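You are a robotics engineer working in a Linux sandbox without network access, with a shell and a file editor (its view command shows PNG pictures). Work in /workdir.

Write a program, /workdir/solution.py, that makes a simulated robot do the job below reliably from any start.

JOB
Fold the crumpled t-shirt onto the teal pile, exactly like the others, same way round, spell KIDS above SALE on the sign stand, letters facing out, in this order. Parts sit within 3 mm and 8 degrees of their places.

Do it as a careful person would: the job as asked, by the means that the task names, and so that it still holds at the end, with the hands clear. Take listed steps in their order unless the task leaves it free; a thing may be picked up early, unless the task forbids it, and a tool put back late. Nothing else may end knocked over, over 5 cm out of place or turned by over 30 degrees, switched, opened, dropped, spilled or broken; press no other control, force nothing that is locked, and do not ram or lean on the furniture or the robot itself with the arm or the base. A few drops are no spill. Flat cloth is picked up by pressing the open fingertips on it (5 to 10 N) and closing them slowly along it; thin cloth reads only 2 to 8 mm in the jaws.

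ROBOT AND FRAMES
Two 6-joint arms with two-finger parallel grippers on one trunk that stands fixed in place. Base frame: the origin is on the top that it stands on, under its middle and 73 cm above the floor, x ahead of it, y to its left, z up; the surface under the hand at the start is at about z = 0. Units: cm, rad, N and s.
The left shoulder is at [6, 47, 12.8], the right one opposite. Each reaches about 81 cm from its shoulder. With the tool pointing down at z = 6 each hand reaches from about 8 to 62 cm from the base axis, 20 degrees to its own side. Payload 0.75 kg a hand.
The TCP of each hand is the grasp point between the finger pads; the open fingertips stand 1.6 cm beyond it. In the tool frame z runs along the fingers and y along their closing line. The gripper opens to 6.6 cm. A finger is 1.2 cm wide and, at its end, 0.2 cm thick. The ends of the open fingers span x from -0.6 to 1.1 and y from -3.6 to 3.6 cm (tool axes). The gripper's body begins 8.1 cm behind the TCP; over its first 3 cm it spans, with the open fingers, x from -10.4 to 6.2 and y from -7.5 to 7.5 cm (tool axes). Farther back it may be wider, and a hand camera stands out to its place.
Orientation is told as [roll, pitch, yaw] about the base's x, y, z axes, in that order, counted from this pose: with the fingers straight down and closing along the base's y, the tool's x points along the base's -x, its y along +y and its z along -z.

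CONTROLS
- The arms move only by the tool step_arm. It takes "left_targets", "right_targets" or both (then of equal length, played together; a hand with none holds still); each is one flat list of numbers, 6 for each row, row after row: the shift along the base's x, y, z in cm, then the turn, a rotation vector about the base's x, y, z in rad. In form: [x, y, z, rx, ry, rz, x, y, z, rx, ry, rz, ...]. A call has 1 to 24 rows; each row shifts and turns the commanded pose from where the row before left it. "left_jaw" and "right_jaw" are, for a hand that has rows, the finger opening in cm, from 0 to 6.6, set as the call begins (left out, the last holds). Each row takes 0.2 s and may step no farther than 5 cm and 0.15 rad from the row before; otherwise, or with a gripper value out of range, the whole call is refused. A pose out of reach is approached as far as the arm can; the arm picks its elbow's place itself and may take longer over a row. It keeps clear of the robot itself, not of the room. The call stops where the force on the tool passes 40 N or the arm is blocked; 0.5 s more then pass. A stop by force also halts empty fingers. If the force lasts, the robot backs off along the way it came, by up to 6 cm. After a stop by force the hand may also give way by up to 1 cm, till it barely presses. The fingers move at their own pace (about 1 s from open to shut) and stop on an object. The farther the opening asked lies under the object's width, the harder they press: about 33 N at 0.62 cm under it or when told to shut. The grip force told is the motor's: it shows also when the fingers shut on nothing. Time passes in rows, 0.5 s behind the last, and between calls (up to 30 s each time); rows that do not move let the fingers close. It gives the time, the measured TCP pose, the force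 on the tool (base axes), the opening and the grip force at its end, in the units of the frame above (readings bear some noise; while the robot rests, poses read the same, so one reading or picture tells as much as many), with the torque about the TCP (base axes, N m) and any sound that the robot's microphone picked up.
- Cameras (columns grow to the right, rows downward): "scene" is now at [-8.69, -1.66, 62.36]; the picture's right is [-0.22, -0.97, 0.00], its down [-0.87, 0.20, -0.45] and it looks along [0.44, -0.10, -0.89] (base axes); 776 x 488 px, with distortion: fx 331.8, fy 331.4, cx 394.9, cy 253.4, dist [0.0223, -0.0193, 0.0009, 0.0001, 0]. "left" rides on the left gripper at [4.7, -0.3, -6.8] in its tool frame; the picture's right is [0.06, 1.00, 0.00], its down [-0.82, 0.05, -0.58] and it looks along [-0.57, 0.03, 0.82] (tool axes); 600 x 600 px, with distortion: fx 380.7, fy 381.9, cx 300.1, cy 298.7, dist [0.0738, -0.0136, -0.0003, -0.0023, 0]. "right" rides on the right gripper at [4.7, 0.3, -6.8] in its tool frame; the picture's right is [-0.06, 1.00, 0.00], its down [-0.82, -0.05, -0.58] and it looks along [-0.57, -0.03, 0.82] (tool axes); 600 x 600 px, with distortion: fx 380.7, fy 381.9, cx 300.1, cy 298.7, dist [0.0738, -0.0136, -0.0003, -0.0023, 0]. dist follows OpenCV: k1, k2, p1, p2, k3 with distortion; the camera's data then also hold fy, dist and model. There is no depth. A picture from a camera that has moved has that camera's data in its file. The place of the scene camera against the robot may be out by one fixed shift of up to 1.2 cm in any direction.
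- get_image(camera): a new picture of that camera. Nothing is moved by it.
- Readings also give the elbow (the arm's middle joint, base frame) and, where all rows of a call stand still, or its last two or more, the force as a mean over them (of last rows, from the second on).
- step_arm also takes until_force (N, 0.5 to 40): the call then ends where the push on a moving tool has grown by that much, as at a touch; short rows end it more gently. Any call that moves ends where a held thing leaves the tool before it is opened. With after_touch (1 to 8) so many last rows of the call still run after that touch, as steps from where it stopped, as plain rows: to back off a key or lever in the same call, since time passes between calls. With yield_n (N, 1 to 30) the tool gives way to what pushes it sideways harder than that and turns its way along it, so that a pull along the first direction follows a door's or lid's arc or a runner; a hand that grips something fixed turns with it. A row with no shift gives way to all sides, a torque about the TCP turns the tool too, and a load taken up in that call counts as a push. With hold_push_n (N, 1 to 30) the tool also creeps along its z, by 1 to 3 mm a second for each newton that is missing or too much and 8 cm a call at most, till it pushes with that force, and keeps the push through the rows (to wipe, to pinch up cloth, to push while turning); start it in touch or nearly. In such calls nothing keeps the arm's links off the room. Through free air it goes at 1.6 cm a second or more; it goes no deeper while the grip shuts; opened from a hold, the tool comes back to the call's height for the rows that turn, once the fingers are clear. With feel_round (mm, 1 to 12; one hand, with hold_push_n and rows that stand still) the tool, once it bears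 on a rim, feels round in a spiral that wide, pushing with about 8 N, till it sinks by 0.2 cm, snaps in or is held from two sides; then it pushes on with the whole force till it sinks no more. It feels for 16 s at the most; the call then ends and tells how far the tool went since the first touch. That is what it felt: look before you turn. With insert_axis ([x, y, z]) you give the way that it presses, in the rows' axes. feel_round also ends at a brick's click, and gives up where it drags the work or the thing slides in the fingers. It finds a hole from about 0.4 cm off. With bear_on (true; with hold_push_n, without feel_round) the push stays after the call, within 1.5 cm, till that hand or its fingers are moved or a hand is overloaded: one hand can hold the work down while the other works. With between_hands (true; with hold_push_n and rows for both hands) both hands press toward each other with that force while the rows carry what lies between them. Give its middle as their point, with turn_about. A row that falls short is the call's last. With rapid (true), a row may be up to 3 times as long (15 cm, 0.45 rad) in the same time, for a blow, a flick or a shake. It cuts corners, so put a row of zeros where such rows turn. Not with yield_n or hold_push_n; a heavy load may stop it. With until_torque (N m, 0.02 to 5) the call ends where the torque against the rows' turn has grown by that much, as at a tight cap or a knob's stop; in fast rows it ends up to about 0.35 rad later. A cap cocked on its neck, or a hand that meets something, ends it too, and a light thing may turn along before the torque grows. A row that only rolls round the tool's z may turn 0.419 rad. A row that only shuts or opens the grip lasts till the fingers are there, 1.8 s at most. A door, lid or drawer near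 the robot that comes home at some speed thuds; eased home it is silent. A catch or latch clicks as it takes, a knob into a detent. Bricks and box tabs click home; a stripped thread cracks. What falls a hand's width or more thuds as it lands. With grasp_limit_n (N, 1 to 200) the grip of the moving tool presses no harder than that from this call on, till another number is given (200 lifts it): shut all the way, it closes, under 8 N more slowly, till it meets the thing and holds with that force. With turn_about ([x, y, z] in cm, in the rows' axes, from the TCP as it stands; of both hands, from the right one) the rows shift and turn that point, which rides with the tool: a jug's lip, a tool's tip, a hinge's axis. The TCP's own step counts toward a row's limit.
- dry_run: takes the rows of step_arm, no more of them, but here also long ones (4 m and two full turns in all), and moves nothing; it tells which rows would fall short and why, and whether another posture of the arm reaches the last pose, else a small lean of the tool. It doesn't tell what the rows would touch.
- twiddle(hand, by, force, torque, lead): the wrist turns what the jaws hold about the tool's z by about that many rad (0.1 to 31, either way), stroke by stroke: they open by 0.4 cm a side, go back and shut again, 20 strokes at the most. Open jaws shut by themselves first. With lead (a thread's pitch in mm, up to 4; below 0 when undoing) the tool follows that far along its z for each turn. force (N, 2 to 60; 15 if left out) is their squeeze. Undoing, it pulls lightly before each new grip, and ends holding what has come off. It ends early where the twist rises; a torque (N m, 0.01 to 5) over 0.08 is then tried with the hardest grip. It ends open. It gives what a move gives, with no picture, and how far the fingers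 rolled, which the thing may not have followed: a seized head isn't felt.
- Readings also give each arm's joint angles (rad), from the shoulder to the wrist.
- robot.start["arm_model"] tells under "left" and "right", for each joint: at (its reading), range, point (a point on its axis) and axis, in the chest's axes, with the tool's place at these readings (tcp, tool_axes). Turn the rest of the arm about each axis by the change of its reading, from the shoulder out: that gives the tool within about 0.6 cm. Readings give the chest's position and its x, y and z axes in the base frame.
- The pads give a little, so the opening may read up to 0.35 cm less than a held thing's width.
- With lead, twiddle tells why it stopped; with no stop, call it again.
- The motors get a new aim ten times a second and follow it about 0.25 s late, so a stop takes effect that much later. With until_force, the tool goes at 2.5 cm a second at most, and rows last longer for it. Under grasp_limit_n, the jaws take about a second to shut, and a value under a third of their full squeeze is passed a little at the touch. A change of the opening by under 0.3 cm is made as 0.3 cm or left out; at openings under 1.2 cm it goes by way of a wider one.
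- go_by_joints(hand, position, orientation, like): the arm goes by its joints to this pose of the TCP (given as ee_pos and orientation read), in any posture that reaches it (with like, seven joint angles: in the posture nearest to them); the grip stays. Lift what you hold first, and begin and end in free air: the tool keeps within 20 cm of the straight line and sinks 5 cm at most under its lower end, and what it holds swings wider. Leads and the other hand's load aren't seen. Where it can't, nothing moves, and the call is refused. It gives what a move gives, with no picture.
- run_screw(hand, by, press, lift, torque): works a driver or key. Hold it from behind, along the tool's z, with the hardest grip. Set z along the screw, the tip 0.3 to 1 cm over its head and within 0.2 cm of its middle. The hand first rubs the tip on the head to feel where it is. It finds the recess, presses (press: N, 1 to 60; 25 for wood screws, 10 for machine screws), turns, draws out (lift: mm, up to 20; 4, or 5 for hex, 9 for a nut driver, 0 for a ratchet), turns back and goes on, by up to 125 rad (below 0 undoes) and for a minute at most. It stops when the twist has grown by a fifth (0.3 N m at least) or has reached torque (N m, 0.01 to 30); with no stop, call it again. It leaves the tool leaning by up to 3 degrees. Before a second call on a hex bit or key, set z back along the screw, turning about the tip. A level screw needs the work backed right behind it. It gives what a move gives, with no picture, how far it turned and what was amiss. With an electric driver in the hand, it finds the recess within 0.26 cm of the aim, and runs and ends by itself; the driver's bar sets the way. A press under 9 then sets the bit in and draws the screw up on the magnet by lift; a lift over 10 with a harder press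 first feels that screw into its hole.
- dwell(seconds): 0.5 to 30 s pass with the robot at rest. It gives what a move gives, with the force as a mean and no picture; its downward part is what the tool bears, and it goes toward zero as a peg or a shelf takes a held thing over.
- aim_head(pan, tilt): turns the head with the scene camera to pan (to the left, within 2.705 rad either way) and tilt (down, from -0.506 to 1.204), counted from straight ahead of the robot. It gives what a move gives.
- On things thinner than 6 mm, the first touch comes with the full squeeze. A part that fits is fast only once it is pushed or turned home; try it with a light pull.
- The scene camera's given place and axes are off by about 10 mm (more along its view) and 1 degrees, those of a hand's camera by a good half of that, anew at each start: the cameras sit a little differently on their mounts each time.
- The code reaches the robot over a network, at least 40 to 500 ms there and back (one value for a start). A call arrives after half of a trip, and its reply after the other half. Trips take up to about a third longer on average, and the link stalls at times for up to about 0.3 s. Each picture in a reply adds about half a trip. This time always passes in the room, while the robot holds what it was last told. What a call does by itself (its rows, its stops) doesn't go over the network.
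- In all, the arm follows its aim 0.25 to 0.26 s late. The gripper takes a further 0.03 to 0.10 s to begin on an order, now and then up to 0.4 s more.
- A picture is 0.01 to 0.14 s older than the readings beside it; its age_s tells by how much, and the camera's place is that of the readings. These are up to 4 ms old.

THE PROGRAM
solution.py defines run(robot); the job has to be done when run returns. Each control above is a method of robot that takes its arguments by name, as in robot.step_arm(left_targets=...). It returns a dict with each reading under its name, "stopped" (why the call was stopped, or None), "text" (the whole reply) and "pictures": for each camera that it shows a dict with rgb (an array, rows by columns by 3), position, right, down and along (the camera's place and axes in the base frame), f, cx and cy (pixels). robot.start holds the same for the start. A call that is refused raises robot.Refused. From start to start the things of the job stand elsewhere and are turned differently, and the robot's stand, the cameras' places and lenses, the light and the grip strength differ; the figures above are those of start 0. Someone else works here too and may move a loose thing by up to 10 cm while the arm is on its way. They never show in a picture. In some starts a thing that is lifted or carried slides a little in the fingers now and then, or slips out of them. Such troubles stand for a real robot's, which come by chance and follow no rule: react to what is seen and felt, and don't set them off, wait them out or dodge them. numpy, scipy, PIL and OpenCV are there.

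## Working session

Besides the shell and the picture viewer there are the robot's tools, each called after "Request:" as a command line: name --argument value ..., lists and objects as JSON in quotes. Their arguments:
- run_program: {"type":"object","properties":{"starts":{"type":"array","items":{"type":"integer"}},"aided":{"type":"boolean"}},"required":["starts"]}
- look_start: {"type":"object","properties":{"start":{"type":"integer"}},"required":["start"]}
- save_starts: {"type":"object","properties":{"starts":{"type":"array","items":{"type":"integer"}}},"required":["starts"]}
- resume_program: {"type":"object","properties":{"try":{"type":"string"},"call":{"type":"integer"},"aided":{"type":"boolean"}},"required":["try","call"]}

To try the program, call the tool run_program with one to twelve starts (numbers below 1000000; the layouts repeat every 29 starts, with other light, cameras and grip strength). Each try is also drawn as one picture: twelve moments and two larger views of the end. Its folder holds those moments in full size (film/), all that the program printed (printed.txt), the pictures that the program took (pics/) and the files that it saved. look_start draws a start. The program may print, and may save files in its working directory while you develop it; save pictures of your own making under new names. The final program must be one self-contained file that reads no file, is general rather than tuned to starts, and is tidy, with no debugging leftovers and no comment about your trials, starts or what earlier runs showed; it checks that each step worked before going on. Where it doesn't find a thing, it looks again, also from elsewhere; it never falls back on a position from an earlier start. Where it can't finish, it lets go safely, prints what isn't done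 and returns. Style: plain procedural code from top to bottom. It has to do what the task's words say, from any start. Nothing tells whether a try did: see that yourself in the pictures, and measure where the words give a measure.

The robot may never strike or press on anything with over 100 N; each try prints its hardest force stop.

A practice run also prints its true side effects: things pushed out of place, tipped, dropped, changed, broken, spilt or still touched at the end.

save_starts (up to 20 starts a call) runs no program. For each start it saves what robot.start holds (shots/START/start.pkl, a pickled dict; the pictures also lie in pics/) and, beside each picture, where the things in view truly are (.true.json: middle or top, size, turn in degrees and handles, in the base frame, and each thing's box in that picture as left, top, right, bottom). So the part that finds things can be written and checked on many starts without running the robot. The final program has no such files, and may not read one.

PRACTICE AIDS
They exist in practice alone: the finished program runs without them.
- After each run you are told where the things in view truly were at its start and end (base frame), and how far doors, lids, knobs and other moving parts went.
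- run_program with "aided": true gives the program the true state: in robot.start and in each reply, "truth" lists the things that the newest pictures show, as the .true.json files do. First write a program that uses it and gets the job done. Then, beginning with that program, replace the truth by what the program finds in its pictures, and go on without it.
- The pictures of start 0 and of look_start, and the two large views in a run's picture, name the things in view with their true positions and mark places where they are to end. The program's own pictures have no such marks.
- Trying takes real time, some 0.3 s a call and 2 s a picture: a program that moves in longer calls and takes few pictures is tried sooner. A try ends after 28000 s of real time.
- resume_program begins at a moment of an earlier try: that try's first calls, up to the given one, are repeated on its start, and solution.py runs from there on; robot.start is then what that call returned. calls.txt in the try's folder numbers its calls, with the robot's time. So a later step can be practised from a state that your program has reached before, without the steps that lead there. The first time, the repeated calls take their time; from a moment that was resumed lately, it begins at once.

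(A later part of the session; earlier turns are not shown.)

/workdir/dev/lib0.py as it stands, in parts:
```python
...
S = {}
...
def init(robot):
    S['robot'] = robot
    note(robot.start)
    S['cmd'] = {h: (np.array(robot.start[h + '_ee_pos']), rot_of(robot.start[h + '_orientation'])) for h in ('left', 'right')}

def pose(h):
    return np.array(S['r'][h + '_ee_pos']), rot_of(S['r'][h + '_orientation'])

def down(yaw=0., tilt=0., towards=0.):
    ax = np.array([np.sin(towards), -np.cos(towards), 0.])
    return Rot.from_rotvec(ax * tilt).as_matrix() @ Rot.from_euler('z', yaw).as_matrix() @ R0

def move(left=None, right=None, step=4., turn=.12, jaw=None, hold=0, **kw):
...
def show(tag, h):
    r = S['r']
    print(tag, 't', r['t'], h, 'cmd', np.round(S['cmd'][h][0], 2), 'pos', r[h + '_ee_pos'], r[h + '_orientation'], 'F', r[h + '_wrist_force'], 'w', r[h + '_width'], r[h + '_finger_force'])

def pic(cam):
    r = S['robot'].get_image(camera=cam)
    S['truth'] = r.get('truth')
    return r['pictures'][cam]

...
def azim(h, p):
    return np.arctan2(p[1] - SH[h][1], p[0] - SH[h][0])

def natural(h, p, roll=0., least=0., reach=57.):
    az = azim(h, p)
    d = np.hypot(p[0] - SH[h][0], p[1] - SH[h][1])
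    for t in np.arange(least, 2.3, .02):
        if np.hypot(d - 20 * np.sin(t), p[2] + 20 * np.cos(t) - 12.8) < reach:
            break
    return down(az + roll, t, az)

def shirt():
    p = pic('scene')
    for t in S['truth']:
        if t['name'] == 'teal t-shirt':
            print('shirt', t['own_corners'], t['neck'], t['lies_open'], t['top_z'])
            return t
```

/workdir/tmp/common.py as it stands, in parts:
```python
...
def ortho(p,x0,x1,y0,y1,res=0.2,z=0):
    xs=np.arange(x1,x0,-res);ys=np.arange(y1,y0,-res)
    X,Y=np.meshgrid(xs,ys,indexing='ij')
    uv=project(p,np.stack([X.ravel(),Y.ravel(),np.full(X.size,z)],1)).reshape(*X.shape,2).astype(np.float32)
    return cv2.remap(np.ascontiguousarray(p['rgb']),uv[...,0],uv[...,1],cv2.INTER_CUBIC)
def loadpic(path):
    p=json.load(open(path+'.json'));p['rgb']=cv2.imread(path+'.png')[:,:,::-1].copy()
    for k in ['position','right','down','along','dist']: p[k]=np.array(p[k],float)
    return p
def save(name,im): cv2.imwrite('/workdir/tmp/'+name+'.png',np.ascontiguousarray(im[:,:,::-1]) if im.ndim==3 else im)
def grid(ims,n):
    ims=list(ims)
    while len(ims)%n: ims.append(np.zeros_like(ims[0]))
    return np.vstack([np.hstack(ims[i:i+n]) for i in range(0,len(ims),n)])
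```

```bash
cd /workdir/tmp; ls ../runs/005_start0/pics/*.png ../runs/005_start1/pics/*.png; python3 -c "
from common import *
import glob
ims=[]
for s in (0,7):
    f=sorted(glob.glob(f'../runs/005_start{s}/pics/*scene.png'))[2:]
    ims+= [cv2.resize(cv2.imread(x)[:,:,::-1],None,fx=.62,fy=.62,interpolation=cv2.INTER_AREA) for x in f]
a=grid(ims,4)
ims=[cv2.resize(cv2.imread(sorted(glob.glob(f'../runs/005_start{s}/pics/*left.png'))[-1])[:,:,::-1],(481,481)) for s in (0,7,3,1)]
save('m',np.vstack([a,np.hstack(ims)[:380]]))
"
```

```text
../runs/005_start0/pics/000_left.png
../runs/005_start0/pics/000_right.png
../runs/005_start0/pics/000_scene.png
../runs/005_start0/pics/003_scene.png
../runs/005_start0/pics/009_scene.png
../runs/005_start0/pics/012_scene.png
../runs/005_start0/pics/014_left.png
../runs/005_start0/pics/025_scene.png
../runs/005_start0/pics/028_scene.png
../runs/005_start1/pics/000_left.png
../runs/005_start1/pics/000_right.png
../runs/005_start1/pics/000_scene.png
../runs/005_start1/pics/003_scene.png
../runs/005_start1/pics/009_scene.png
../runs/005_start1/pics/012_scene.png
../runs/005_start1/pics/014_left.png
../runs/005_start1/pics/024_scene.png
../runs/005_start1/pics/027_scene.png
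```

View /workdir/tmp/m.png

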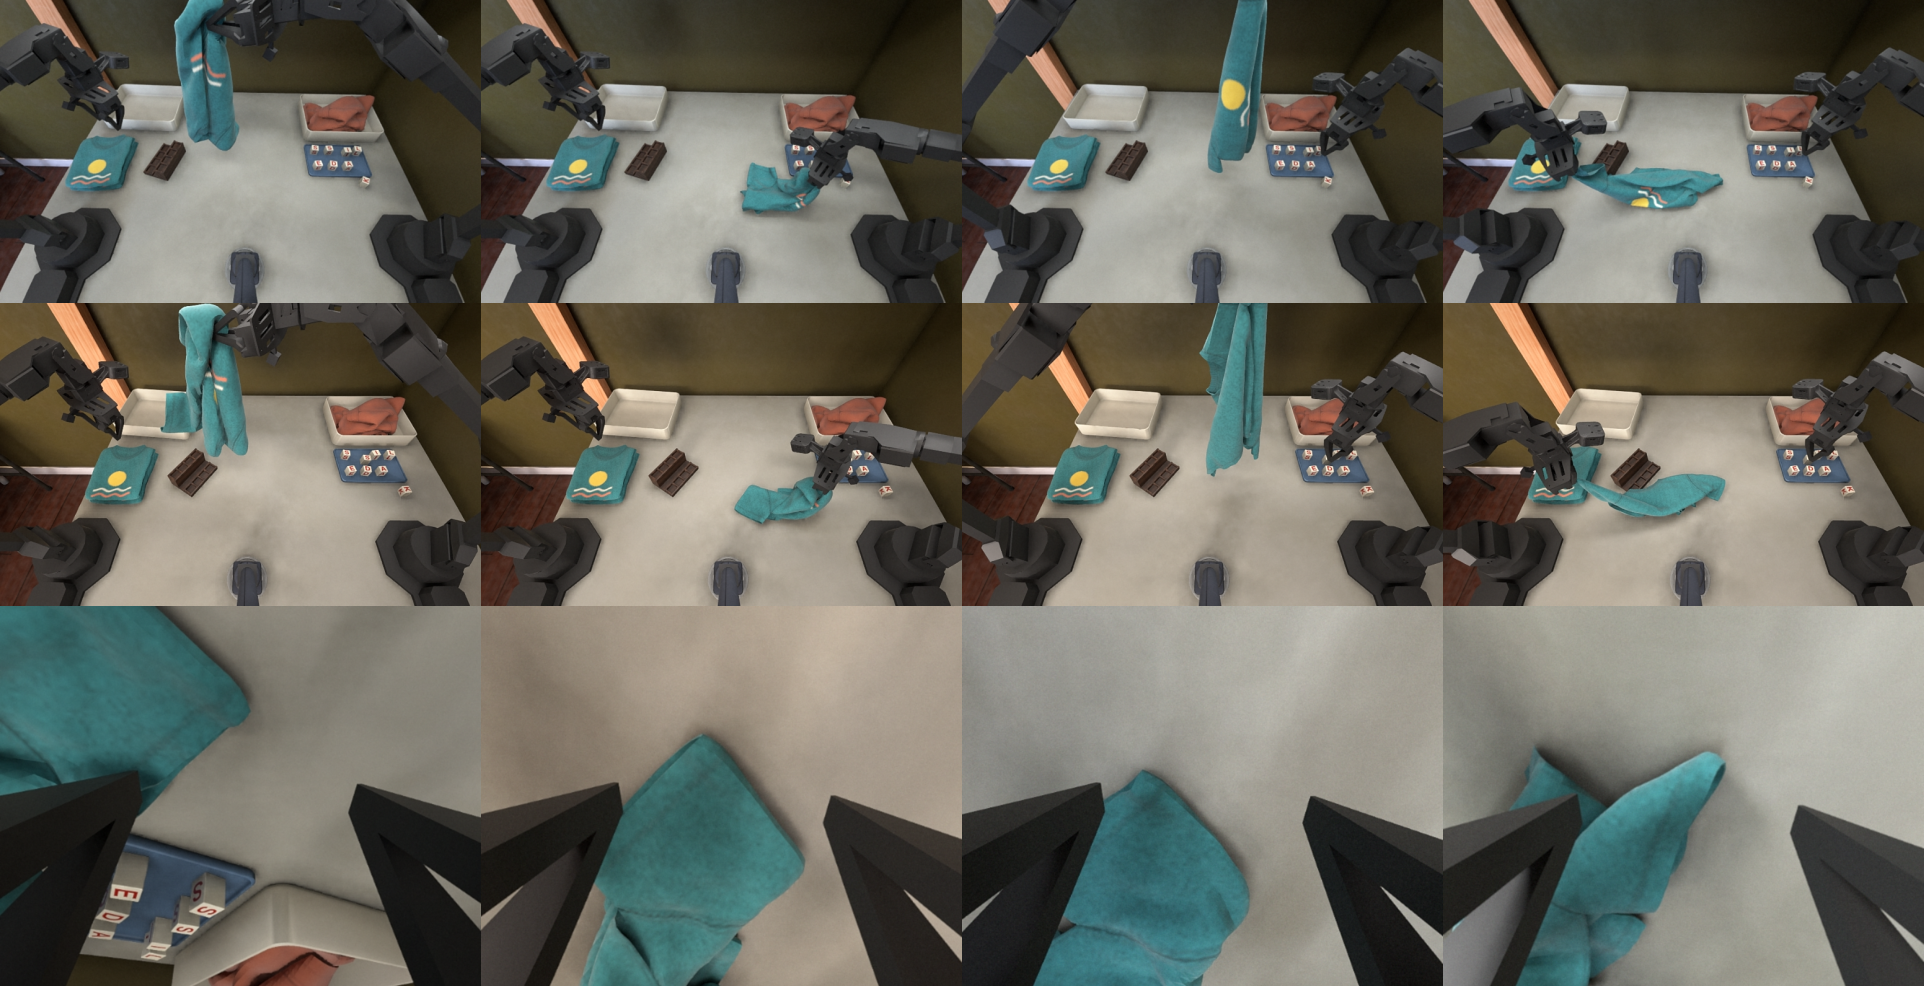

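```bash
cd /workdir; cat >> dev/lib0.py <<'EOF'

import builtins
def print(*a):
    with open('log.txt', 'a') as f:
        builtins.print(*a, file=f)

def go(h, p, roll=0., least=0., **kw):
    return move(**{h: (p, natural(h, p, roll, least))}, **kw)

def wrap(a, period=2 * np.pi):
    return (a + period / 2) % period - period / 2

def pinch(h, xy, close_dir, jaw=5., push=5.):
    roll = wrap(close_dir - np.pi / 2 - azim(h, xy), np.pi)
    go(h, [xy[0], xy[1], 6], roll, jaw=jaw)
    pic(h)
    go(h, [xy[0], xy[1], 2.3], roll, step=2)
    move(**{h: (None, None)}, hold_push_n=push, hold=4)
    show('down', h)
    move(**{h: (None, None)}, jaw=0, hold_push_n=push, hold=5)
    show('shut', h)
    pic(h)
    S['cmd'][h] = (pose(h)[0], S['cmd'][h][1])
    return roll
EOF
cat > dev/e3.py <<'EOF'

def run(robot):
    init(robot)
    t = shirt()
    k = np.array(t['own_corners'][3][:2]) + [-.5, 2.0]
    roll = pinch('right', k, 0.)
    pl = [30, 20, 45]; pr = [30, -20, 45]
    move(left=([24, 22, 35], natural('left', [24, 22, 35], 0, .5)), right=([30, -15, 30], natural('right', [30, -15, 30], roll, .5)))
    move(left=([30, 20, 48], down(-1., .9, -.9)), right=([30, -22, 48], down(1., .9, .9)))
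    show('up', 'left'); show('up', 'right')
    shirt()
    move(left=([48, 16, 43], down(-.7, .9, -.7)), right=([48, -29, 43], down(.7, .9, .7)))
    show('up', 'left'); show('up', 'right')
    shirt()
    move(left=([42, 16, 28], down(-.7, .5, -.7)), right=([42, -29, 28], down(.7, .5, .7)))
    move(left=([12, 16, 4], down(-1.3, .0, -.7)), right=([12, -29, 4], down(1.3, .0, .7)))
    show('low', 'left'); show('low', 'right')
    move(left=(None, None), right=(None, None), jaw=5)
    move(left=([12, 20, 20], None), right=([12, -33, 20], None))
    move(left=([25, 40, 25], down()), right=([25, -40, 25], down()))
    shirt()
EOF
cat dev/lib0.py dev/e3.py > solution.py
```

```text
(no output)
```

Request:
resume_program --try "005_start7" --call 24 --aided true

```text
start 7: the program ran to its end; ended at 66 s after 18 calls; force stops 0; side effects: none; picture: runs/006_start7/film.png
truly, at the start (base frame, cm): teal t-shirt middle [30.2, -8.1, 3.0], its own corners (two of the hem, then the upper outer ends) [[31.0, -15.2, 0.2], [30.4, -9.7, 0.1], [40.4, -4.5, 0.1], [22.7, -14.1, 0.1]], the middle of its top edge [32.9, 0.6, 0.4], 20% lying open; sign stand middle [31.8, 18.2, 2.7], turned -34.0 degrees; letter block middle [37.7, -41.7, 2.0], turned 80.0 degrees; letter block middle [33.1, -45.6, 2.0], turned -87.0 degrees; letter block middle [39.9, -50.8, 2.0], turned -99.0 degrees; letter block middle [33.1, -35.2, 2.0], turned -83.0 degrees; letter block middle [25.7, -50.7, 1.5], turned -174.0 degrees; letter block middle [39.9, -45.6, 2.0], turned -83.0 degrees; letter block middle [33.1, -40.4, 2.0], turned -99.0 degrees; letter block middle [39.9, -35.2, 2.0], turned -99.0 degrees; folded teal t-shirt middle [32.3, 42.5, 3.1], turned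 -89.0 degrees; folded teal t-shirt middle [32.5, 42.1, 1.0], turned -90.0 degrees; sorting tub middle [60.3, 36.1, 3.0], turned -95.0 degrees; letter tray middle [36.5, -43.0, 0.6], turned -90.0 degrees; orange shorts middle [56.7, -47.9, 3.6], its own corners (two of the hem, then the upper outer ends) [[61.5, -51.9, 0.5], [59.5, -40.9, 0.5], [61.8, -39.2, 3.0], [65.8, -52.2, 0.9]], the middle of its top edge [57.5, -39.4, 4.9], 19% lying open
truly, at the end (base frame, cm): teal t-shirt middle [23.6, -10.0, 0.5], its own corners (two of the hem, then the upper outer ends) [[42.6, -25.7, 0.3], [44.5, 4.1, 0.2], [14.9, 15.6, 1.3], [13.4, -32.3, 1.4]], the middle of its top edge [22.7, -9.1, 0.7], 73% lying open; sign stand middle [31.8, 18.2, 2.7], turned -34.0 degrees; letter block middle [37.7, -41.7, 2.0], turned 80.0 degrees; letter block middle [33.1, -45.6, 2.0], turned -87.0 degrees; letter block middle [39.9, -50.8, 2.0], turned -99.0 degrees; letter block middle [33.1, -35.2, 2.0], turned -83.0 degrees; letter block middle [25.7, -50.7, 1.5], turned -174.0 degrees; letter block middle [39.9, -45.6, 2.0], turned -83.0 degrees; letter block middle [33.1, -40.4, 2.0], turned -99.0 degrees; letter block middle [39.9, -35.2, 2.0], turned -99.0 degrees; folded teal t-shirt middle [32.3, 42.5, 3.1], turned -89.0 degrees; folded teal t-shirt middle [32.5, 42.1, 1.0], turned -90.0 degrees; letter tray middle [36.5, -43.0, 0.6], turned -90.0 degrees; orange shorts middle [56.7, -47.9, 3.6], its own corners (two of the hem, then the upper outer ends) [[61.5, -51.9, 0.5], [59.5, -40.9, 0.5], [61.8, -39.2, 3.0], [65.8, -52.2, 0.9]], the middle of its top edge [57.5, -39.4, 4.9], 19% lying open; sorting tub middle [56.5, -47.0, 3.0], turned -90.0 degrees; sorting tub middle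 [60.3, 36.1, 3.0], turned -95.0 degrees
```

```bash
cd /workdir; d=$(ls -d runs/* | tail -1); echo $d; cat $d/log.txt; cat > tmp/show.py <<'EOF'
import sys,glob
from common import *
d=sys.argv[1]; 
if d=='last': d=sorted(glob.glob('/workdir/runs/*'))[-1]
else: d='/workdir/runs/'+d
cams=sys.argv[2].split(',') if len(sys.argv)>2 else ['scene']
a=int(sys.argv[3]) if len(sys.argv)>3 else 1
b=int(sys.argv[4]) if len(sys.argv)>4 else 9999
n=int(sys.argv[5]) if len(sys.argv)>5 else 3
W=1500//n; H=int(W*.66)
ims=[]
for f in sorted(glob.glob(d+'/pics/*.png'),key=lambda f:int(f.split('/')[-1].split('_')[0])):
    k,c=f.split('/')[-1][:-4].split('_')[:2]
    if c in cams and a<=int(k)<=b:
        im=cv2.imread(f)[:,:,::-1]
        if c=='scene': im=im[:,18:758]
        else: im=im[:396]
        im=cv2.resize(im,(W,H),interpolation=cv2.INTER_AREA)
        cv2.putText(im,k+c[0],(4,18),0,.6,(255,255,0),2); ims.append(im)
save('m',grid(ims,n))
EOF
cd tmp; python3 show.py last scene,right 1
```

```text
runs/006_start7
shirt [[21.0, -0.2, 0.2], [19.1, 3.9, 2.5], [18.8, 27.4, 19.7], [30.0, -9.9, 0.1]] [26.5, 14.4, 1.0] 0.28 20.1
down t 46.1 right cmd [29.5 -7.9  2.3] pos [29.67, -8.12, 1.67] [0.003, -0.011, 1.562] F [-0.6, -1.5, 6.5] w 5.02 0.3
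shut t 48.6 right cmd [29.5 -7.9  2.3] pos [29.25, -7.75, 1.71] [0.005, -0.022, 1.571] F [0.9, 4.0, 6.0] w 0.34 30.2
up t 53.2 left cmd [30. 20. 48.] pos [29.89, 19.92, 47.49] [0.115, -0.878, -1.051] F [-2.7, 2.0, -4.1] w 0.13 30.2
up t 53.2 right cmd [ 30. -22.  48.] pos [30.74, -21.92, 47.25] [-0.114, -0.886, 1.061] F [0.7, 0.9, -1.8] w 0.34 29.8
shirt [[31.8, -18.8, 14.8], [29.5, 10.4, 12.8], [30.7, 19.1, 47.7], [31.1, -22.3, 45.2]] [38.0, -3.2, 37.7] 0.25 48.7
up t 55.0 left cmd [48. 16. 43.] pos [47.86, 15.79, 42.32] [-0.007, -0.885, -0.7] F [-3.4, 2.4, -3.6] w 0.13 29.6
up t 55.0 right cmd [ 48. -29.  43.] pos [48.28, -29.32, 42.34] [0.012, -0.892, 0.698] F [-2.7, 0.3, -3.2] w 0.34 30.1
shirt [[53.3, -24.4, 10.3], [52.3, 4.7, 8.8], [48.8, 15.0, 42.5], [48.5, -29.4, 40.3]] [55.1, -9.1, 34.8] 0.23 43.8
low t 59.7 left cmd [12. 16.  4.] pos [13.56, 16.19, 5.51] [0.01, -0.03, -1.258] F [-0.5, -0.9, 2.4] w 0.13 30.2
low t 59.7 right cmd [ 12. -29.   4.] pos [12.4, -29.46, 4.4] [0.004, -0.017, 1.285] F [0.4, 0.3, 3.0] w 0.34 30.0
shirt [[42.6, -25.7, 0.3], [44.5, 4.1, 0.2], [14.9, 15.6, 1.3], [13.4, -32.3, 1.4]] [22.7, -9.1, 0.7] 0.73 3.2
```

View /workdir/tmp/m.png

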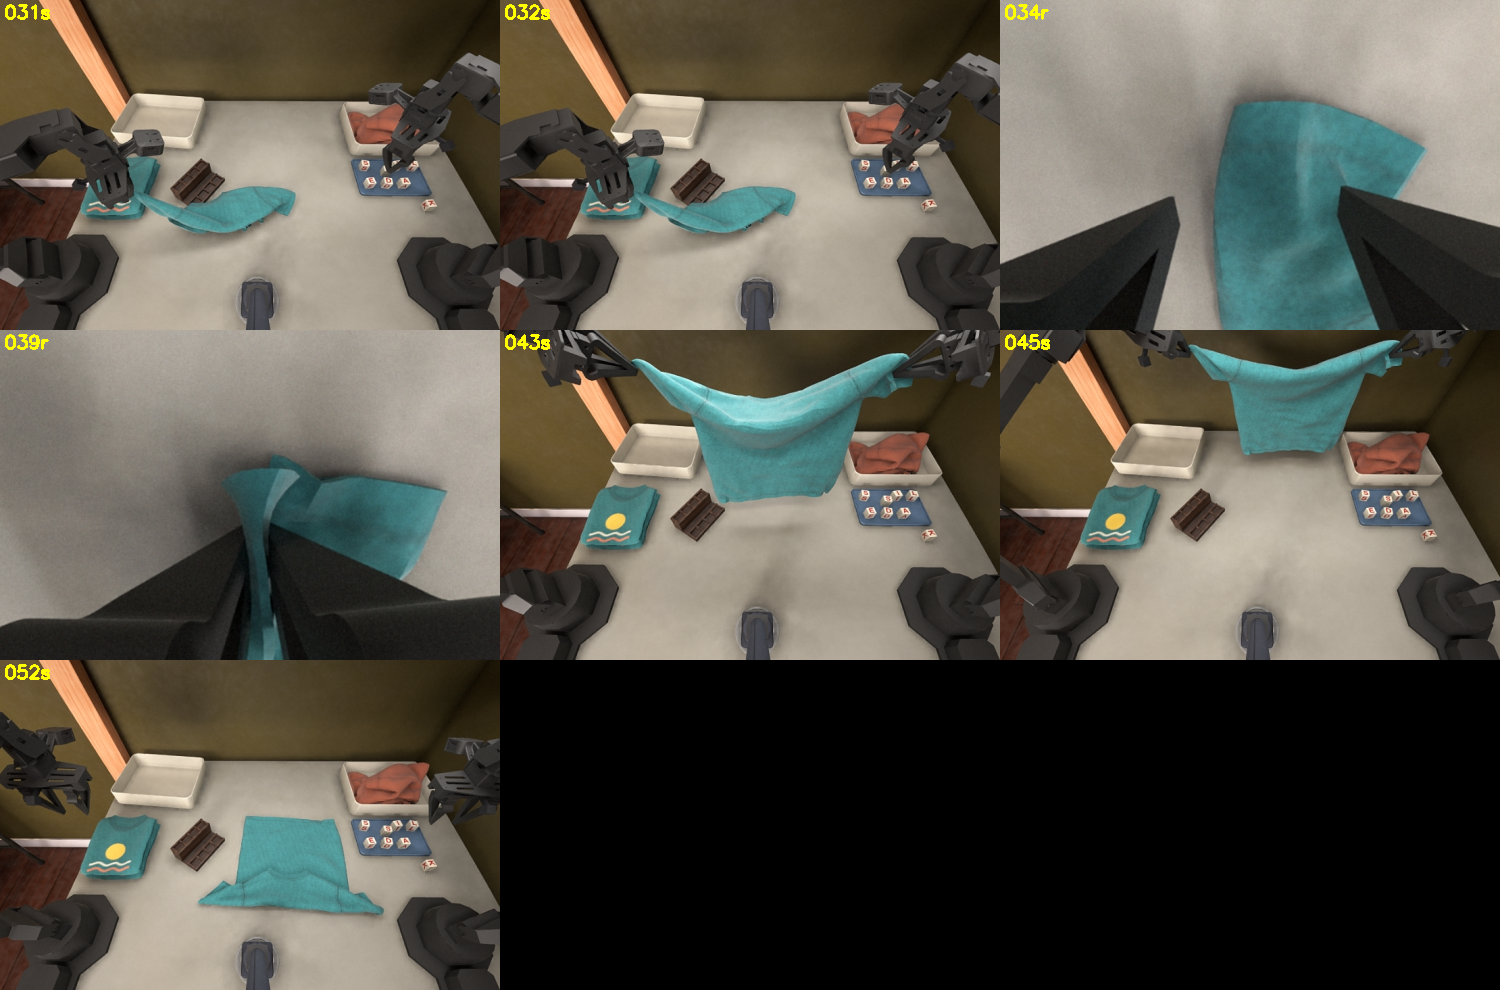

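```bash
cd /workdir; tail -2 runs/006_start7/calls.txt; cat >> dev/lib0.py <<'EOF'

def nat(h, p, close_dir, least=0.):
    roll = wrap(close_dir - np.pi / 2 - azim(h, p), np.pi)
    return (np.array(p, float), natural(h, p, roll, least, 58.))

def still(hs):
    return {h: (None, None) for h in hs}

def pinch2(pts, dirs, jaw=4.5, push=4., look=True, z0=2.4):
    move(**{h: nat(h, [*pts[h], 7], dirs[h]) for h in pts}, jaw=jaw)
    move(**{h: nat(h, [*pts[h], z0], dirs[h]) for h in pts}, step=2)
    move(**still(pts), hold_push_n=push, hold=3)
    for h in pts:
        show('down', h)
        if look: pic(h)
    move(**still(pts), jaw=0, hold_push_n=push, hold=4)
    for h in pts:
        show('shut', h)
        if look: pic(h)
        S['cmd'][h] = (pose(h)[0], S['cmd'][h][1])

def park():
    move(left=([25, 42, 25], down()), right=([25, -42, 25], down()))
EOF
cat > dev/e4.py <<'EOF'

def run(robot):
    init(robot)
    Y = np.pi / 2
    pinch2({'left': [43, 3.0], 'right': [41.2, -24.5]}, {'left': Y, 'right': Y})
    move(left=nat('left', [36, 4, 25], Y), right=nat('right', [36, -24, 25], Y))
    move(left=nat('left', [20, 6, 48], Y), right=nat('right', [20, -22, 48], Y))
    show('up', 'left'); show('up', 'right')
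    shirt()
    move(left=nat('left', [12, 6, 46], Y), right=nat('right', [12, -22, 46], Y))
    move(left=nat('left', [14, 6, 36], Y), right=nat('right', [14, -22, 36], Y), step=2.5)
    shirt()
    move(left=nat('left', [46, 6, 5], Y), right=nat('right', [46, -22, 5], Y), step=2.5)
    move(left=nat('left', [49, 6, 2.5], Y), right=nat('right', [49, -22, 2.5], Y), step=2.5)
    show('low', 'left'); show('low', 'right')
    move(left=(None, None), right=(None, None), jaw=5)
    move(left=nat('left', [48, 10, 15], Y), right=nat('right', [48, -26, 15], Y))
    park()
    shirt()
EOF
cat dev/lib0.py dev/e4.py > solution.py
```

```text
41 65.7 s step_arm
42 65.8 s get_image
```

Request:
resume_program --try "006_start7" --call 42 --aided true

```text
start 7: the program ran to its end; ended at 99 s after 20 calls; force stops 0; side effects: none; picture: runs/007_start7/film.png
truly, at the start (base frame, cm): teal t-shirt middle [30.2, -8.1, 3.0], its own corners (two of the hem, then the upper outer ends) [[31.0, -15.2, 0.2], [30.4, -9.7, 0.1], [40.4, -4.5, 0.1], [22.7, -14.1, 0.1]], the middle of its top edge [32.9, 0.6, 0.4], 20% lying open; sign stand middle [31.8, 18.2, 2.7], turned -34.0 degrees; letter block middle [37.7, -41.7, 2.0], turned 80.0 degrees; letter block middle [33.1, -45.6, 2.0], turned -87.0 degrees; letter block middle [39.9, -50.8, 2.0], turned -99.0 degrees; letter block middle [33.1, -35.2, 2.0], turned -83.0 degrees; letter block middle [25.7, -50.7, 1.5], turned -174.0 degrees; letter block middle [39.9, -45.6, 2.0], turned -83.0 degrees; letter block middle [33.1, -40.4, 2.0], turned -99.0 degrees; letter block middle [39.9, -35.2, 2.0], turned -99.0 degrees; folded teal t-shirt middle [32.3, 42.5, 3.1], turned -89.0 degrees; folded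 teal t-shirt middle [32.5, 42.1, 1.0], turned -90.0 degrees; sorting tub middle [60.3, 36.1, 3.0], turned -95.0 degrees; letter tray middle [36.5, -43.0, 0.6], turned -90.0 degrees; orange shorts middle [56.7, -47.9, 3.6], its own corners (two of the hem, then the upper outer ends) [[61.5, -51.9, 0.5], [59.5, -40.9, 0.5], [61.8, -39.2, 3.0], [65.8, -52.2, 0.9]], the middle of its top edge [57.5, -39.4, 4.9], 19% lying open
truly, at the end (base frame, cm): teal t-shirt middle [31.6, -8.2, 0.7], its own corners (two of the hem, then the upper outer ends) [[53.6, -22.2, 0.2], [54.2, 7.1, 0.2], [25.8, 9.9, 0.2], [22.8, -26.0, 0.1]], the middle of its top edge [18.0, -6.8, 0.3], 87% lying open; sign stand middle [31.8, 18.2, 2.7], turned -34.0 degrees; letter block middle [37.7, -41.7, 2.0], turned 80.0 degrees; letter block middle [33.1, -45.6, 2.0], turned -87.0 degrees; letter block middle [39.9, -50.8, 2.0], turned -99.0 degrees; letter block middle [33.1, -35.2, 2.0], turned -83.0 degrees; letter block middle [25.7, -50.7, 1.5], turned -174.0 degrees; letter block middle [39.9, -45.6, 2.0], turned -83.0 degrees; letter block middle [33.1, -40.4, 2.0], turned -99.0 degrees; letter block middle [39.9, -35.2, 2.0], turned -99.0 degrees; folded teal t-shirt middle [32.3, 42.5, 3.1], turned -89.0 degrees; folded teal t-shirt middle [32.5, 42.1, 1.0], turned -90.0 degrees; letter tray middle [36.5, -43.0, 0.6], turned -90.0 degrees; orange shorts middle [56.7, -47.9, 3.6], its own corners (two of the hem, then the upper outer ends) [[61.5, -51.9, 0.5], [59.5, -40.9, 0.5], [61.8, -39.2, 3.0], [65.8, -52.2, 0.9]], the middle of its top edge [57.5, -39.4, 4.9], 19% lying open; sorting tub middle [56.5, -47.0, 3.0], turned -90.0 degrees; sorting tub middle [60.3, 36.1, 3.0], turned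 -95.0 degrees
```

```bash
cd /workdir; d=$(ls -d runs/* | tail -1); echo $d; cat $d/log.txt; cd tmp; python3 show.py last scene,right,left 1 999 4
```

```text
runs/007_start7
down t 72.0 left cmd [43.   3.   2.4] pos [42.98, 3.01, 1.82] [-0.01, -0.021, 0.009] F [-2.0, 1.7, 7.1] w 4.45 0.1
down t 72.0 right cmd [ 41.2 -24.5   2.4] pos [41.21, -24.63, 1.91] [0.002, -0.007, -0.012] F [0.7, 0.3, 2.5] w 4.55 0.1
shut t 78.8 left cmd [43.   3.   2.4] pos [42.61, 2.62, 1.83] [-0.017, -0.019, -0.002] F [4.3, -5.8, 6.1] w 0.68 4.7
shut t 78.8 right cmd [ 41.2 -24.5   2.4] pos [41.13, -24.33, 1.79] [0.009, -0.009, -0.009] F [-2.1, 0.0, 5.6] w 0.34 30.3
up t 83.7 left cmd [20.  6. 48.] pos [20.74, 5.49, 47.2] [-0.702, -0.218, 0.089] F [1.2, -5.3, 3.4] w 0.29 30.4
up t 83.7 right cmd [ 20. -22.  48.] pos [20.28, -22.07, 47.64] [0.33, -0.183, -0.042] F [-2.1, -2.2, -5.3] w 0.34 29.9
shirt [[21.9, -22.1, 46.1], [22.5, 5.0, 46.2], [21.1, 8.5, 14.4], [19.1, -24.9, 14.2]] [16.0, -8.4, 7.1] 0.22 48.3
shirt [[19.0, -22.1, 34.6], [19.0, 6.2, 35.6], [17.7, 9.6, 4.0], [17.0, -24.6, 3.2]] [16.3, -6.9, 0.4] 0.21 37.0
low t 92.1 left cmd [49.   6.   2.5] pos [51.82, 5.98, 3.05] [-0.113, -0.136, -0.009] F [-3.2, 1.6, 0.3] w 0.26 29.8
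low t 92.1 right cmd [ 49.  -22.    2.5] pos [51.84, -21.57, 2.69] [0.098, -0.065, -0.002] F [-5.3, -1.9, -0.5] w 0.34 29.7
shirt [[53.6, -22.2, 0.2], [54.2, 7.1, 0.2], [25.8, 9.9, 0.2], [22.8, -26.0, 0.1]] [18.0, -6.8, 0.3] 0.87 3.6
```

View /workdir/tmp/m.png

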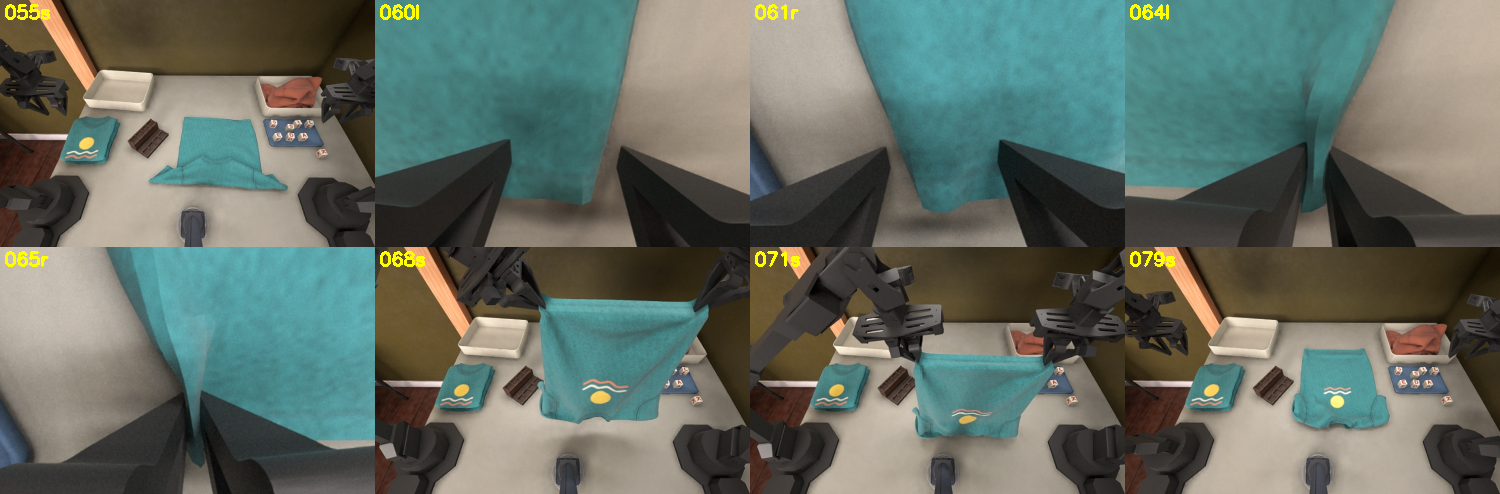

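```bash
cd /workdir/tmp; tail -1 ../runs/007_start7/calls.txt; python3 -c "
from common import *
ims=[]
for f in ['006_start7/pics/052_scene','007_start7/pics/079_scene']:
    p=loadpic('../runs/'+f)
    im=ortho(p,4,62,-40,24,0.085,0.4)
    for x in range(10,62,10): cv2.line(im,(0,int((62-x)/.085)),(12,int((62-x)/.085)),(255,255,0)); cv2.putText(im,str(x),(14,int((62-x)/.085)),0,.5,(255,255,0))
    for y in range(-30,24,10): cv2.line(im,(int((24-y)/.085),0),(int((24-y)/.085),12),(255,255,0)); cv2.putText(im,str(y),(int((24-y)/.085),26),0,.5,(255,255,0))
    ims.append(im)
save('m',np.hstack(ims))
"
```

```text
62 98.8 s get_image
```

View /workdir/tmp/m.png

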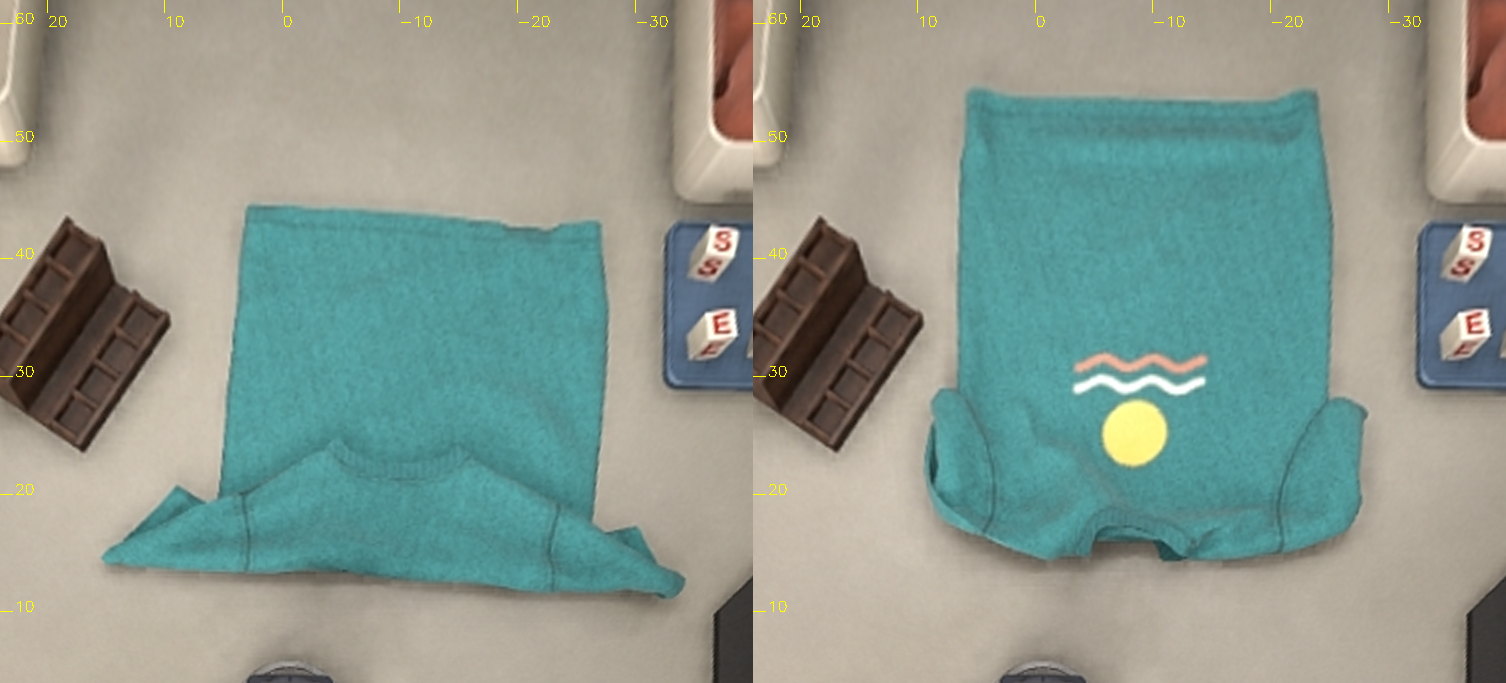

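```bash
cd /workdir; cat > dev/lib1.py <<'EOF'
import time, json, pickle, builtins
import numpy as np, cv2
from scipy.spatial.transform import Rotation as Rot

R0 = np.diag([-1., 1., -1.])
S = {}
SH = {'left': np.array([6., 47., 12.8]), 'right': np.array([6., -47., 12.8])}
X, Y = 0., np.pi / 2

def print(*a):
    with open('log.txt', 'a') as f:
        builtins.print(*a, file=f)

def rot_of(rpy):
    return Rot.from_euler('xyz', rpy).as_matrix() @ R0

def note(r):
    S['r'] = r
    return r

def init(robot):
    S['robot'] = robot
    note(robot.start)

def pose(h):
    return np.array(S['r'][h + '_ee_pos']), rot_of(S['r'][h + '_orientation'])

def down(yaw=0., tilt=0., towards=0.):
    ax = np.array([np.sin(towards), -np.cos(towards), 0.])
    return Rot.from_rotvec(ax * tilt).as_matrix() @ Rot.from_euler('z', yaw).as_matrix() @ R0

def wrap(a, period=2 * np.pi):
    return (a + period / 2) % period - period / 2

def azim(h, p):
    return np.arctan2(p[1] - SH[h][1], p[0] - SH[h][0])

def nat(h, p, yaw, least=0., reach=58.):
    az = azim(h, p)
    d = np.hypot(p[0] - SH[h][0], p[1] - SH[h][1])
    for t in np.arange(least, 2.3, .01):
        if np.hypot(d - 20 * np.sin(t), p[2] + 20 * np.cos(t) - 12.8) < reach:
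            break
    return np.array(p, float), down(yaw, t, az)

def path(ways, step=4., turn=.12, jaw=None, hold=0, **kw):
    """ways: hand -> list of (position, rotation), all of the same length."""
    rows = {h: [] for h in ways}
    last = {h: pose(h) for h in ways}
    for i in range(len(next(iter(ways.values())))):
        d = {}
        for h in ways:
            p, R = ways[h][i]
            p = last[h][0] if p is None else np.array(p, float)
            R = last[h][1] if R is None else R
            d[h] = np.r_[p - last[h][0], Rot.from_matrix(R @ last[h][1].T).as_rotvec()]
            last[h] = (p, R)
        n = max(1, *[int(np.ceil(max(np.linalg.norm(v[:3]) / step, np.linalg.norm(v[3:]) / turn))) for v in d.values()])
        for h in ways:
            rows[h] += [d[h] / n] * n
    for h in ways:
        rows[h] += [np.zeros(6)] * hold
    for i in range(0, len(rows[h]), 24):
        a = {h + '_targets': [float(v) for v in np.concatenate(rows[h][i:i + 24])] for h in ways}
        if jaw is not None:
            for h in ways: a[h + '_jaw'] = jaw
        r = note(S['robot'].step_arm(**a, **kw))
        if r['stopped']:
            print('stopped', r['stopped'])
            break
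    for h in ways:
        if np.linalg.norm(pose(h)[0] - last[h][0]) > 1.5:
            print('SHORT', h, last[h][0], pose(h)[0], [l for l in r['text'].split('\n') if not l.startswith(('left_', 'right_', 'chest', 'head', 't:', 'left joints', 'right joints', 'truth'))])
    return r

def move(left=None, right=None, **kw):
    return path({h: [g] for h, g in (('left', left), ('right', right)) if g is not None}, **kw)

def still(hs):
    return {h: (None, None) for h in hs}

def show(tag, *hs):
    r = S['r']
    for h in hs:
        print(tag, 't', r['t'], h, r[h + '_ee_pos'], r[h + '_orientation'], 'F', r[h + '_wrist_force'], 'w', r[h + '_width'], r[h + '_finger_force'])

def pic(cam):
    r = S['robot'].get_image(camera=cam)
    S['truth'] = r.get('truth')
    return r['pictures'][cam]

def shirt():
    p = pic('scene')
    for t in S['truth']:
        if t['name'] == 'teal t-shirt':
            print('shirt', t['own_corners'], t['neck'], t['lies_open'], t['top_z'], t['corners'])
            return t

def pinch(pts, yaws, jaw=4.5, push=4., look=False, z0=2.4):
    move(**{h: nat(h, [*pts[h], 8], yaws[h]) for h in pts}, jaw=jaw)
    move(**{h: nat(h, [*pts[h], z0], yaws[h]) for h in pts}, step=2)
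    move(**still(pts), hold_push_n=push, hold=3)
    show('down', *pts)
    move(**still(pts), jaw=0, hold_push_n=push, hold=4)
    show('shut', *pts)
    if look:
        for h in pts: pic(h)

def carry(pts, yaws, **kw):
    return path({h: [nat(h, p, yaws[h]) for p in pts[h]] for h in pts}, **kw)

def park():
    move(left=([25, 42, 25], down()), right=([25, -42, 25], down()))
EOF
cat > dev/e5.py <<'EOF'

def run(robot):
    init(robot)
    yaws = {'left': -Y, 'right': Y}
    pinch({'left': [16.8, 3.5], 'right': [16., -19.5]}, yaws, look=True)
    c = -7.
    def both(l, w=11.3):
        return {'left': [(x, c + w, z) for x, z in l], 'right': [(x, c - w, z) for x, z in l]}
    carry(both([(20, 15), (35, 42), (48, 43)]), yaws)
    show('up', 'left', 'right')
    shirt()
    carry(both([(48, 40), (42, 32), (16, 6), (12, 2.6)]), yaws, step=2.5)
    show('low', 'left', 'right')
    move(**still(yaws), jaw=4)
    carry(both([(12, 14)]), yaws)
    park()
    shirt()
EOF
cat dev/lib1.py dev/e5.py > solution.py
```

```text
(no output)
```

Request:
resume_program --try "007_start7" --call 62 --aided true

```text
start 7: the program ran to its end; ended at 127 s after 13 calls; force stops 0; side effects: none; picture: runs/008_start7/film.png
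truly, at the start (base frame, cm): teal t-shirt middle [30.2, -8.1, 3.0], its own corners (two of the hem, then the upper outer ends) [[31.0, -15.2, 0.2], [30.4, -9.7, 0.1], [40.4, -4.5, 0.1], [22.7, -14.1, 0.1]], the middle of its top edge [32.9, 0.6, 0.4], 20% lying open; sign stand middle [31.8, 18.2, 2.7], turned -34.0 degrees; letter block middle [37.7, -41.7, 2.0], turned 80.0 degrees; letter block middle [33.1, -45.6, 2.0], turned -87.0 degrees; letter block middle [39.9, -50.8, 2.0], turned -99.0 degrees; letter block middle [33.1, -35.2, 2.0], turned -83.0 degrees; letter block middle [25.7, -50.7, 1.5], turned -174.0 degrees; letter block middle [39.9, -45.6, 2.0], turned -83.0 degrees; letter block middle [33.1, -40.4, 2.0], turned -99.0 degrees; letter block middle [39.9, -35.2, 2.0], turned -99.0 degrees; folded teal t-shirt middle [32.3, 42.5, 3.1], turned -89.0 degrees; folded teal t-shirt middle [32.5, 42.1, 1.0], turned -90.0 degrees; sorting tub middle [60.3, 36.1, 3.0], turned -95.0 degrees; letter tray middle [36.5, -43.0, 0.6], turned -90.0 degrees; orange shorts middle [56.7, -47.9, 3.6], its own corners (two of the hem, then the upper outer ends) [[61.5, -51.9, 0.5], [59.5, -40.9, 0.5], [61.8, -39.2, 3.0], [65.8, -52.2, 0.9]], the middle of its top edge [57.5, -39.4, 4.9], 19% lying open
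truly, at the end (base frame, cm): teal t-shirt middle [28.7, -7.1, 0.6], its own corners (two of the hem, then the upper outer ends) [[51.1, -21.3, 0.2], [50.1, 8.5, 0.2], [19.5, 10.3, 0.1], [18.2, -22.7, 0.1]], the middle of its top edge [13.5, -5.6, 0.2], 87% lying open; sign stand middle [31.8, 18.2, 2.7], turned -34.0 degrees; letter block middle [37.7, -41.7, 2.0], turned 80.0 degrees; letter block middle [33.1, -45.6, 2.0], turned -87.0 degrees; letter block middle [39.9, -50.8, 2.0], turned -99.0 degrees; letter block middle [33.1, -35.2, 2.0], turned -83.0 degrees; letter block middle [25.7, -50.7, 1.5], turned -174.0 degrees; letter block middle [39.9, -45.6, 2.0], turned -83.0 degrees; letter block middle [33.1, -40.4, 2.0], turned -99.0 degrees; letter block middle [39.9, -35.2, 2.0], turned -99.0 degrees; folded teal t-shirt middle [32.3, 42.5, 3.1], turned -89.0 degrees; folded teal t-shirt middle [32.5, 42.1, 1.0], turned -90.0 degrees; letter tray middle [36.5, -43.0, 0.6], turned -90.0 degrees; orange shorts middle [56.7, -47.9, 3.6], its own corners (two of the hem, then the upper outer ends) [[61.5, -51.9, 0.5], [59.5, -40.9, 0.5], [61.8, -39.2, 3.0], [65.8, -52.2, 0.9]], the middle of its top edge [57.5, -39.4, 4.9], 19% lying open; sorting tub middle [56.5, -47.0, 3.0], turned -90.0 degrees; sorting tub middle [60.3, 36.1, 3.0], turned -95.0 degrees
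```

```bash
cd /workdir; d=$(ls -d runs/* | tail -1); echo $d; cat $d/log.txt; tail -1 $d/calls.txt; cd tmp; python3 show.py last scene,right,left 83 999 2
```

```text
runs/008_start7
down t 105.3 left [16.96, 3.21, 1.94] [0.0, -0.007, -1.571] F [-1.0, 3.7, 2.8] w 4.55 0.1
down t 105.3 right [16.28, -19.38, 2.04] [-0.005, -0.005, 1.567] F [0.1, -3.1, 0.8] w 4.47 0.0
shut t 111.8 left [17.07, 3.12, 1.81] [0.005, -0.011, -1.571] F [-0.9, 5.9, 6.4] w 0.39 3.8
shut t 111.8 right [16.25, -19.35, 1.92] [-0.003, -0.009, 1.568] F [0.4, -3.0, 6.2] w 0.31 30.3
up t 116.0 left [48.04, 4.19, 41.99] [0.885, -0.669, -1.897] F [-4.2, 4.0, -3.6] w 0.39 3.7
up t 116.0 right [48.0, -17.82, 42.38] [-0.656, -0.389, 1.715] F [-3.8, -3.4, -3.8] w 0.29 29.6
shirt [[57.7, -17.3, 5.8], [54.3, 6.9, 5.7], [49.6, 10.6, 30.2], [46.6, -21.2, 31.7]] [46.1, -5.5, 38.1] 0.2 43.2 [[55.2, 6.5, 6.1], [49.6, 10.6, 30.2], [46.6, -21.9, 31.8], [57.6, -17.7, 9.0]]
SHORT left [12.   4.3  2.6] [16.54  4.45  7.56] ["left hand out of reach, approached as far as the arm can: row 21 (row 21: the arm would meet the robot's body; short by 0.8 cm and 0.017 rad)"]
SHORT right [ 12.  -18.3   2.6] [ 16.2  -18.61   6.85] ["left hand out of reach, approached as far as the arm can: row 21 (row 21: the arm would meet the robot's body; short by 0.8 cm and 0.017 rad)"]
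low t 121.1 left [16.54, 4.45, 7.56] [0.035, -0.023, -1.569] F [0.5, -0.1, 1.8] w 0.36 3.6
low t 121.1 right [16.2, -18.61, 6.85] [-0.026, -0.017, 1.573] F [0.4, 0.6, 1.7] w 0.29 29.7
SHORT left [12.   4.3 14. ] [16.32  4.48  7.51] ["left hand out of reach, approached as far as the arm can: row 1 (row 1: the arm would meet the robot's body; short by 2.4 cm and 0.017 rad)"]
SHORT right [ 12.  -18.3  14. ] [ 14.78 -18.8    8.46] ["left hand out of reach, approached as far as the arm can: row 1 (row 1: the arm would meet the robot's body; short by 2.4 cm and 0.017 rad)"]
shirt [[51.1, -21.3, 0.2], [50.1, 8.5, 0.2], [19.5, 10.3, 0.1], [18.2, -22.7, 0.1]] [13.5, -5.6, 0.2] 0.87 2.8 [[50.1, 8.5, 0.2], [16.2, 13.0, 0.9], [14.2, -25.3, 1.4], [51.4, -22.1, 0.8]]
75 126.9 s get_image
```

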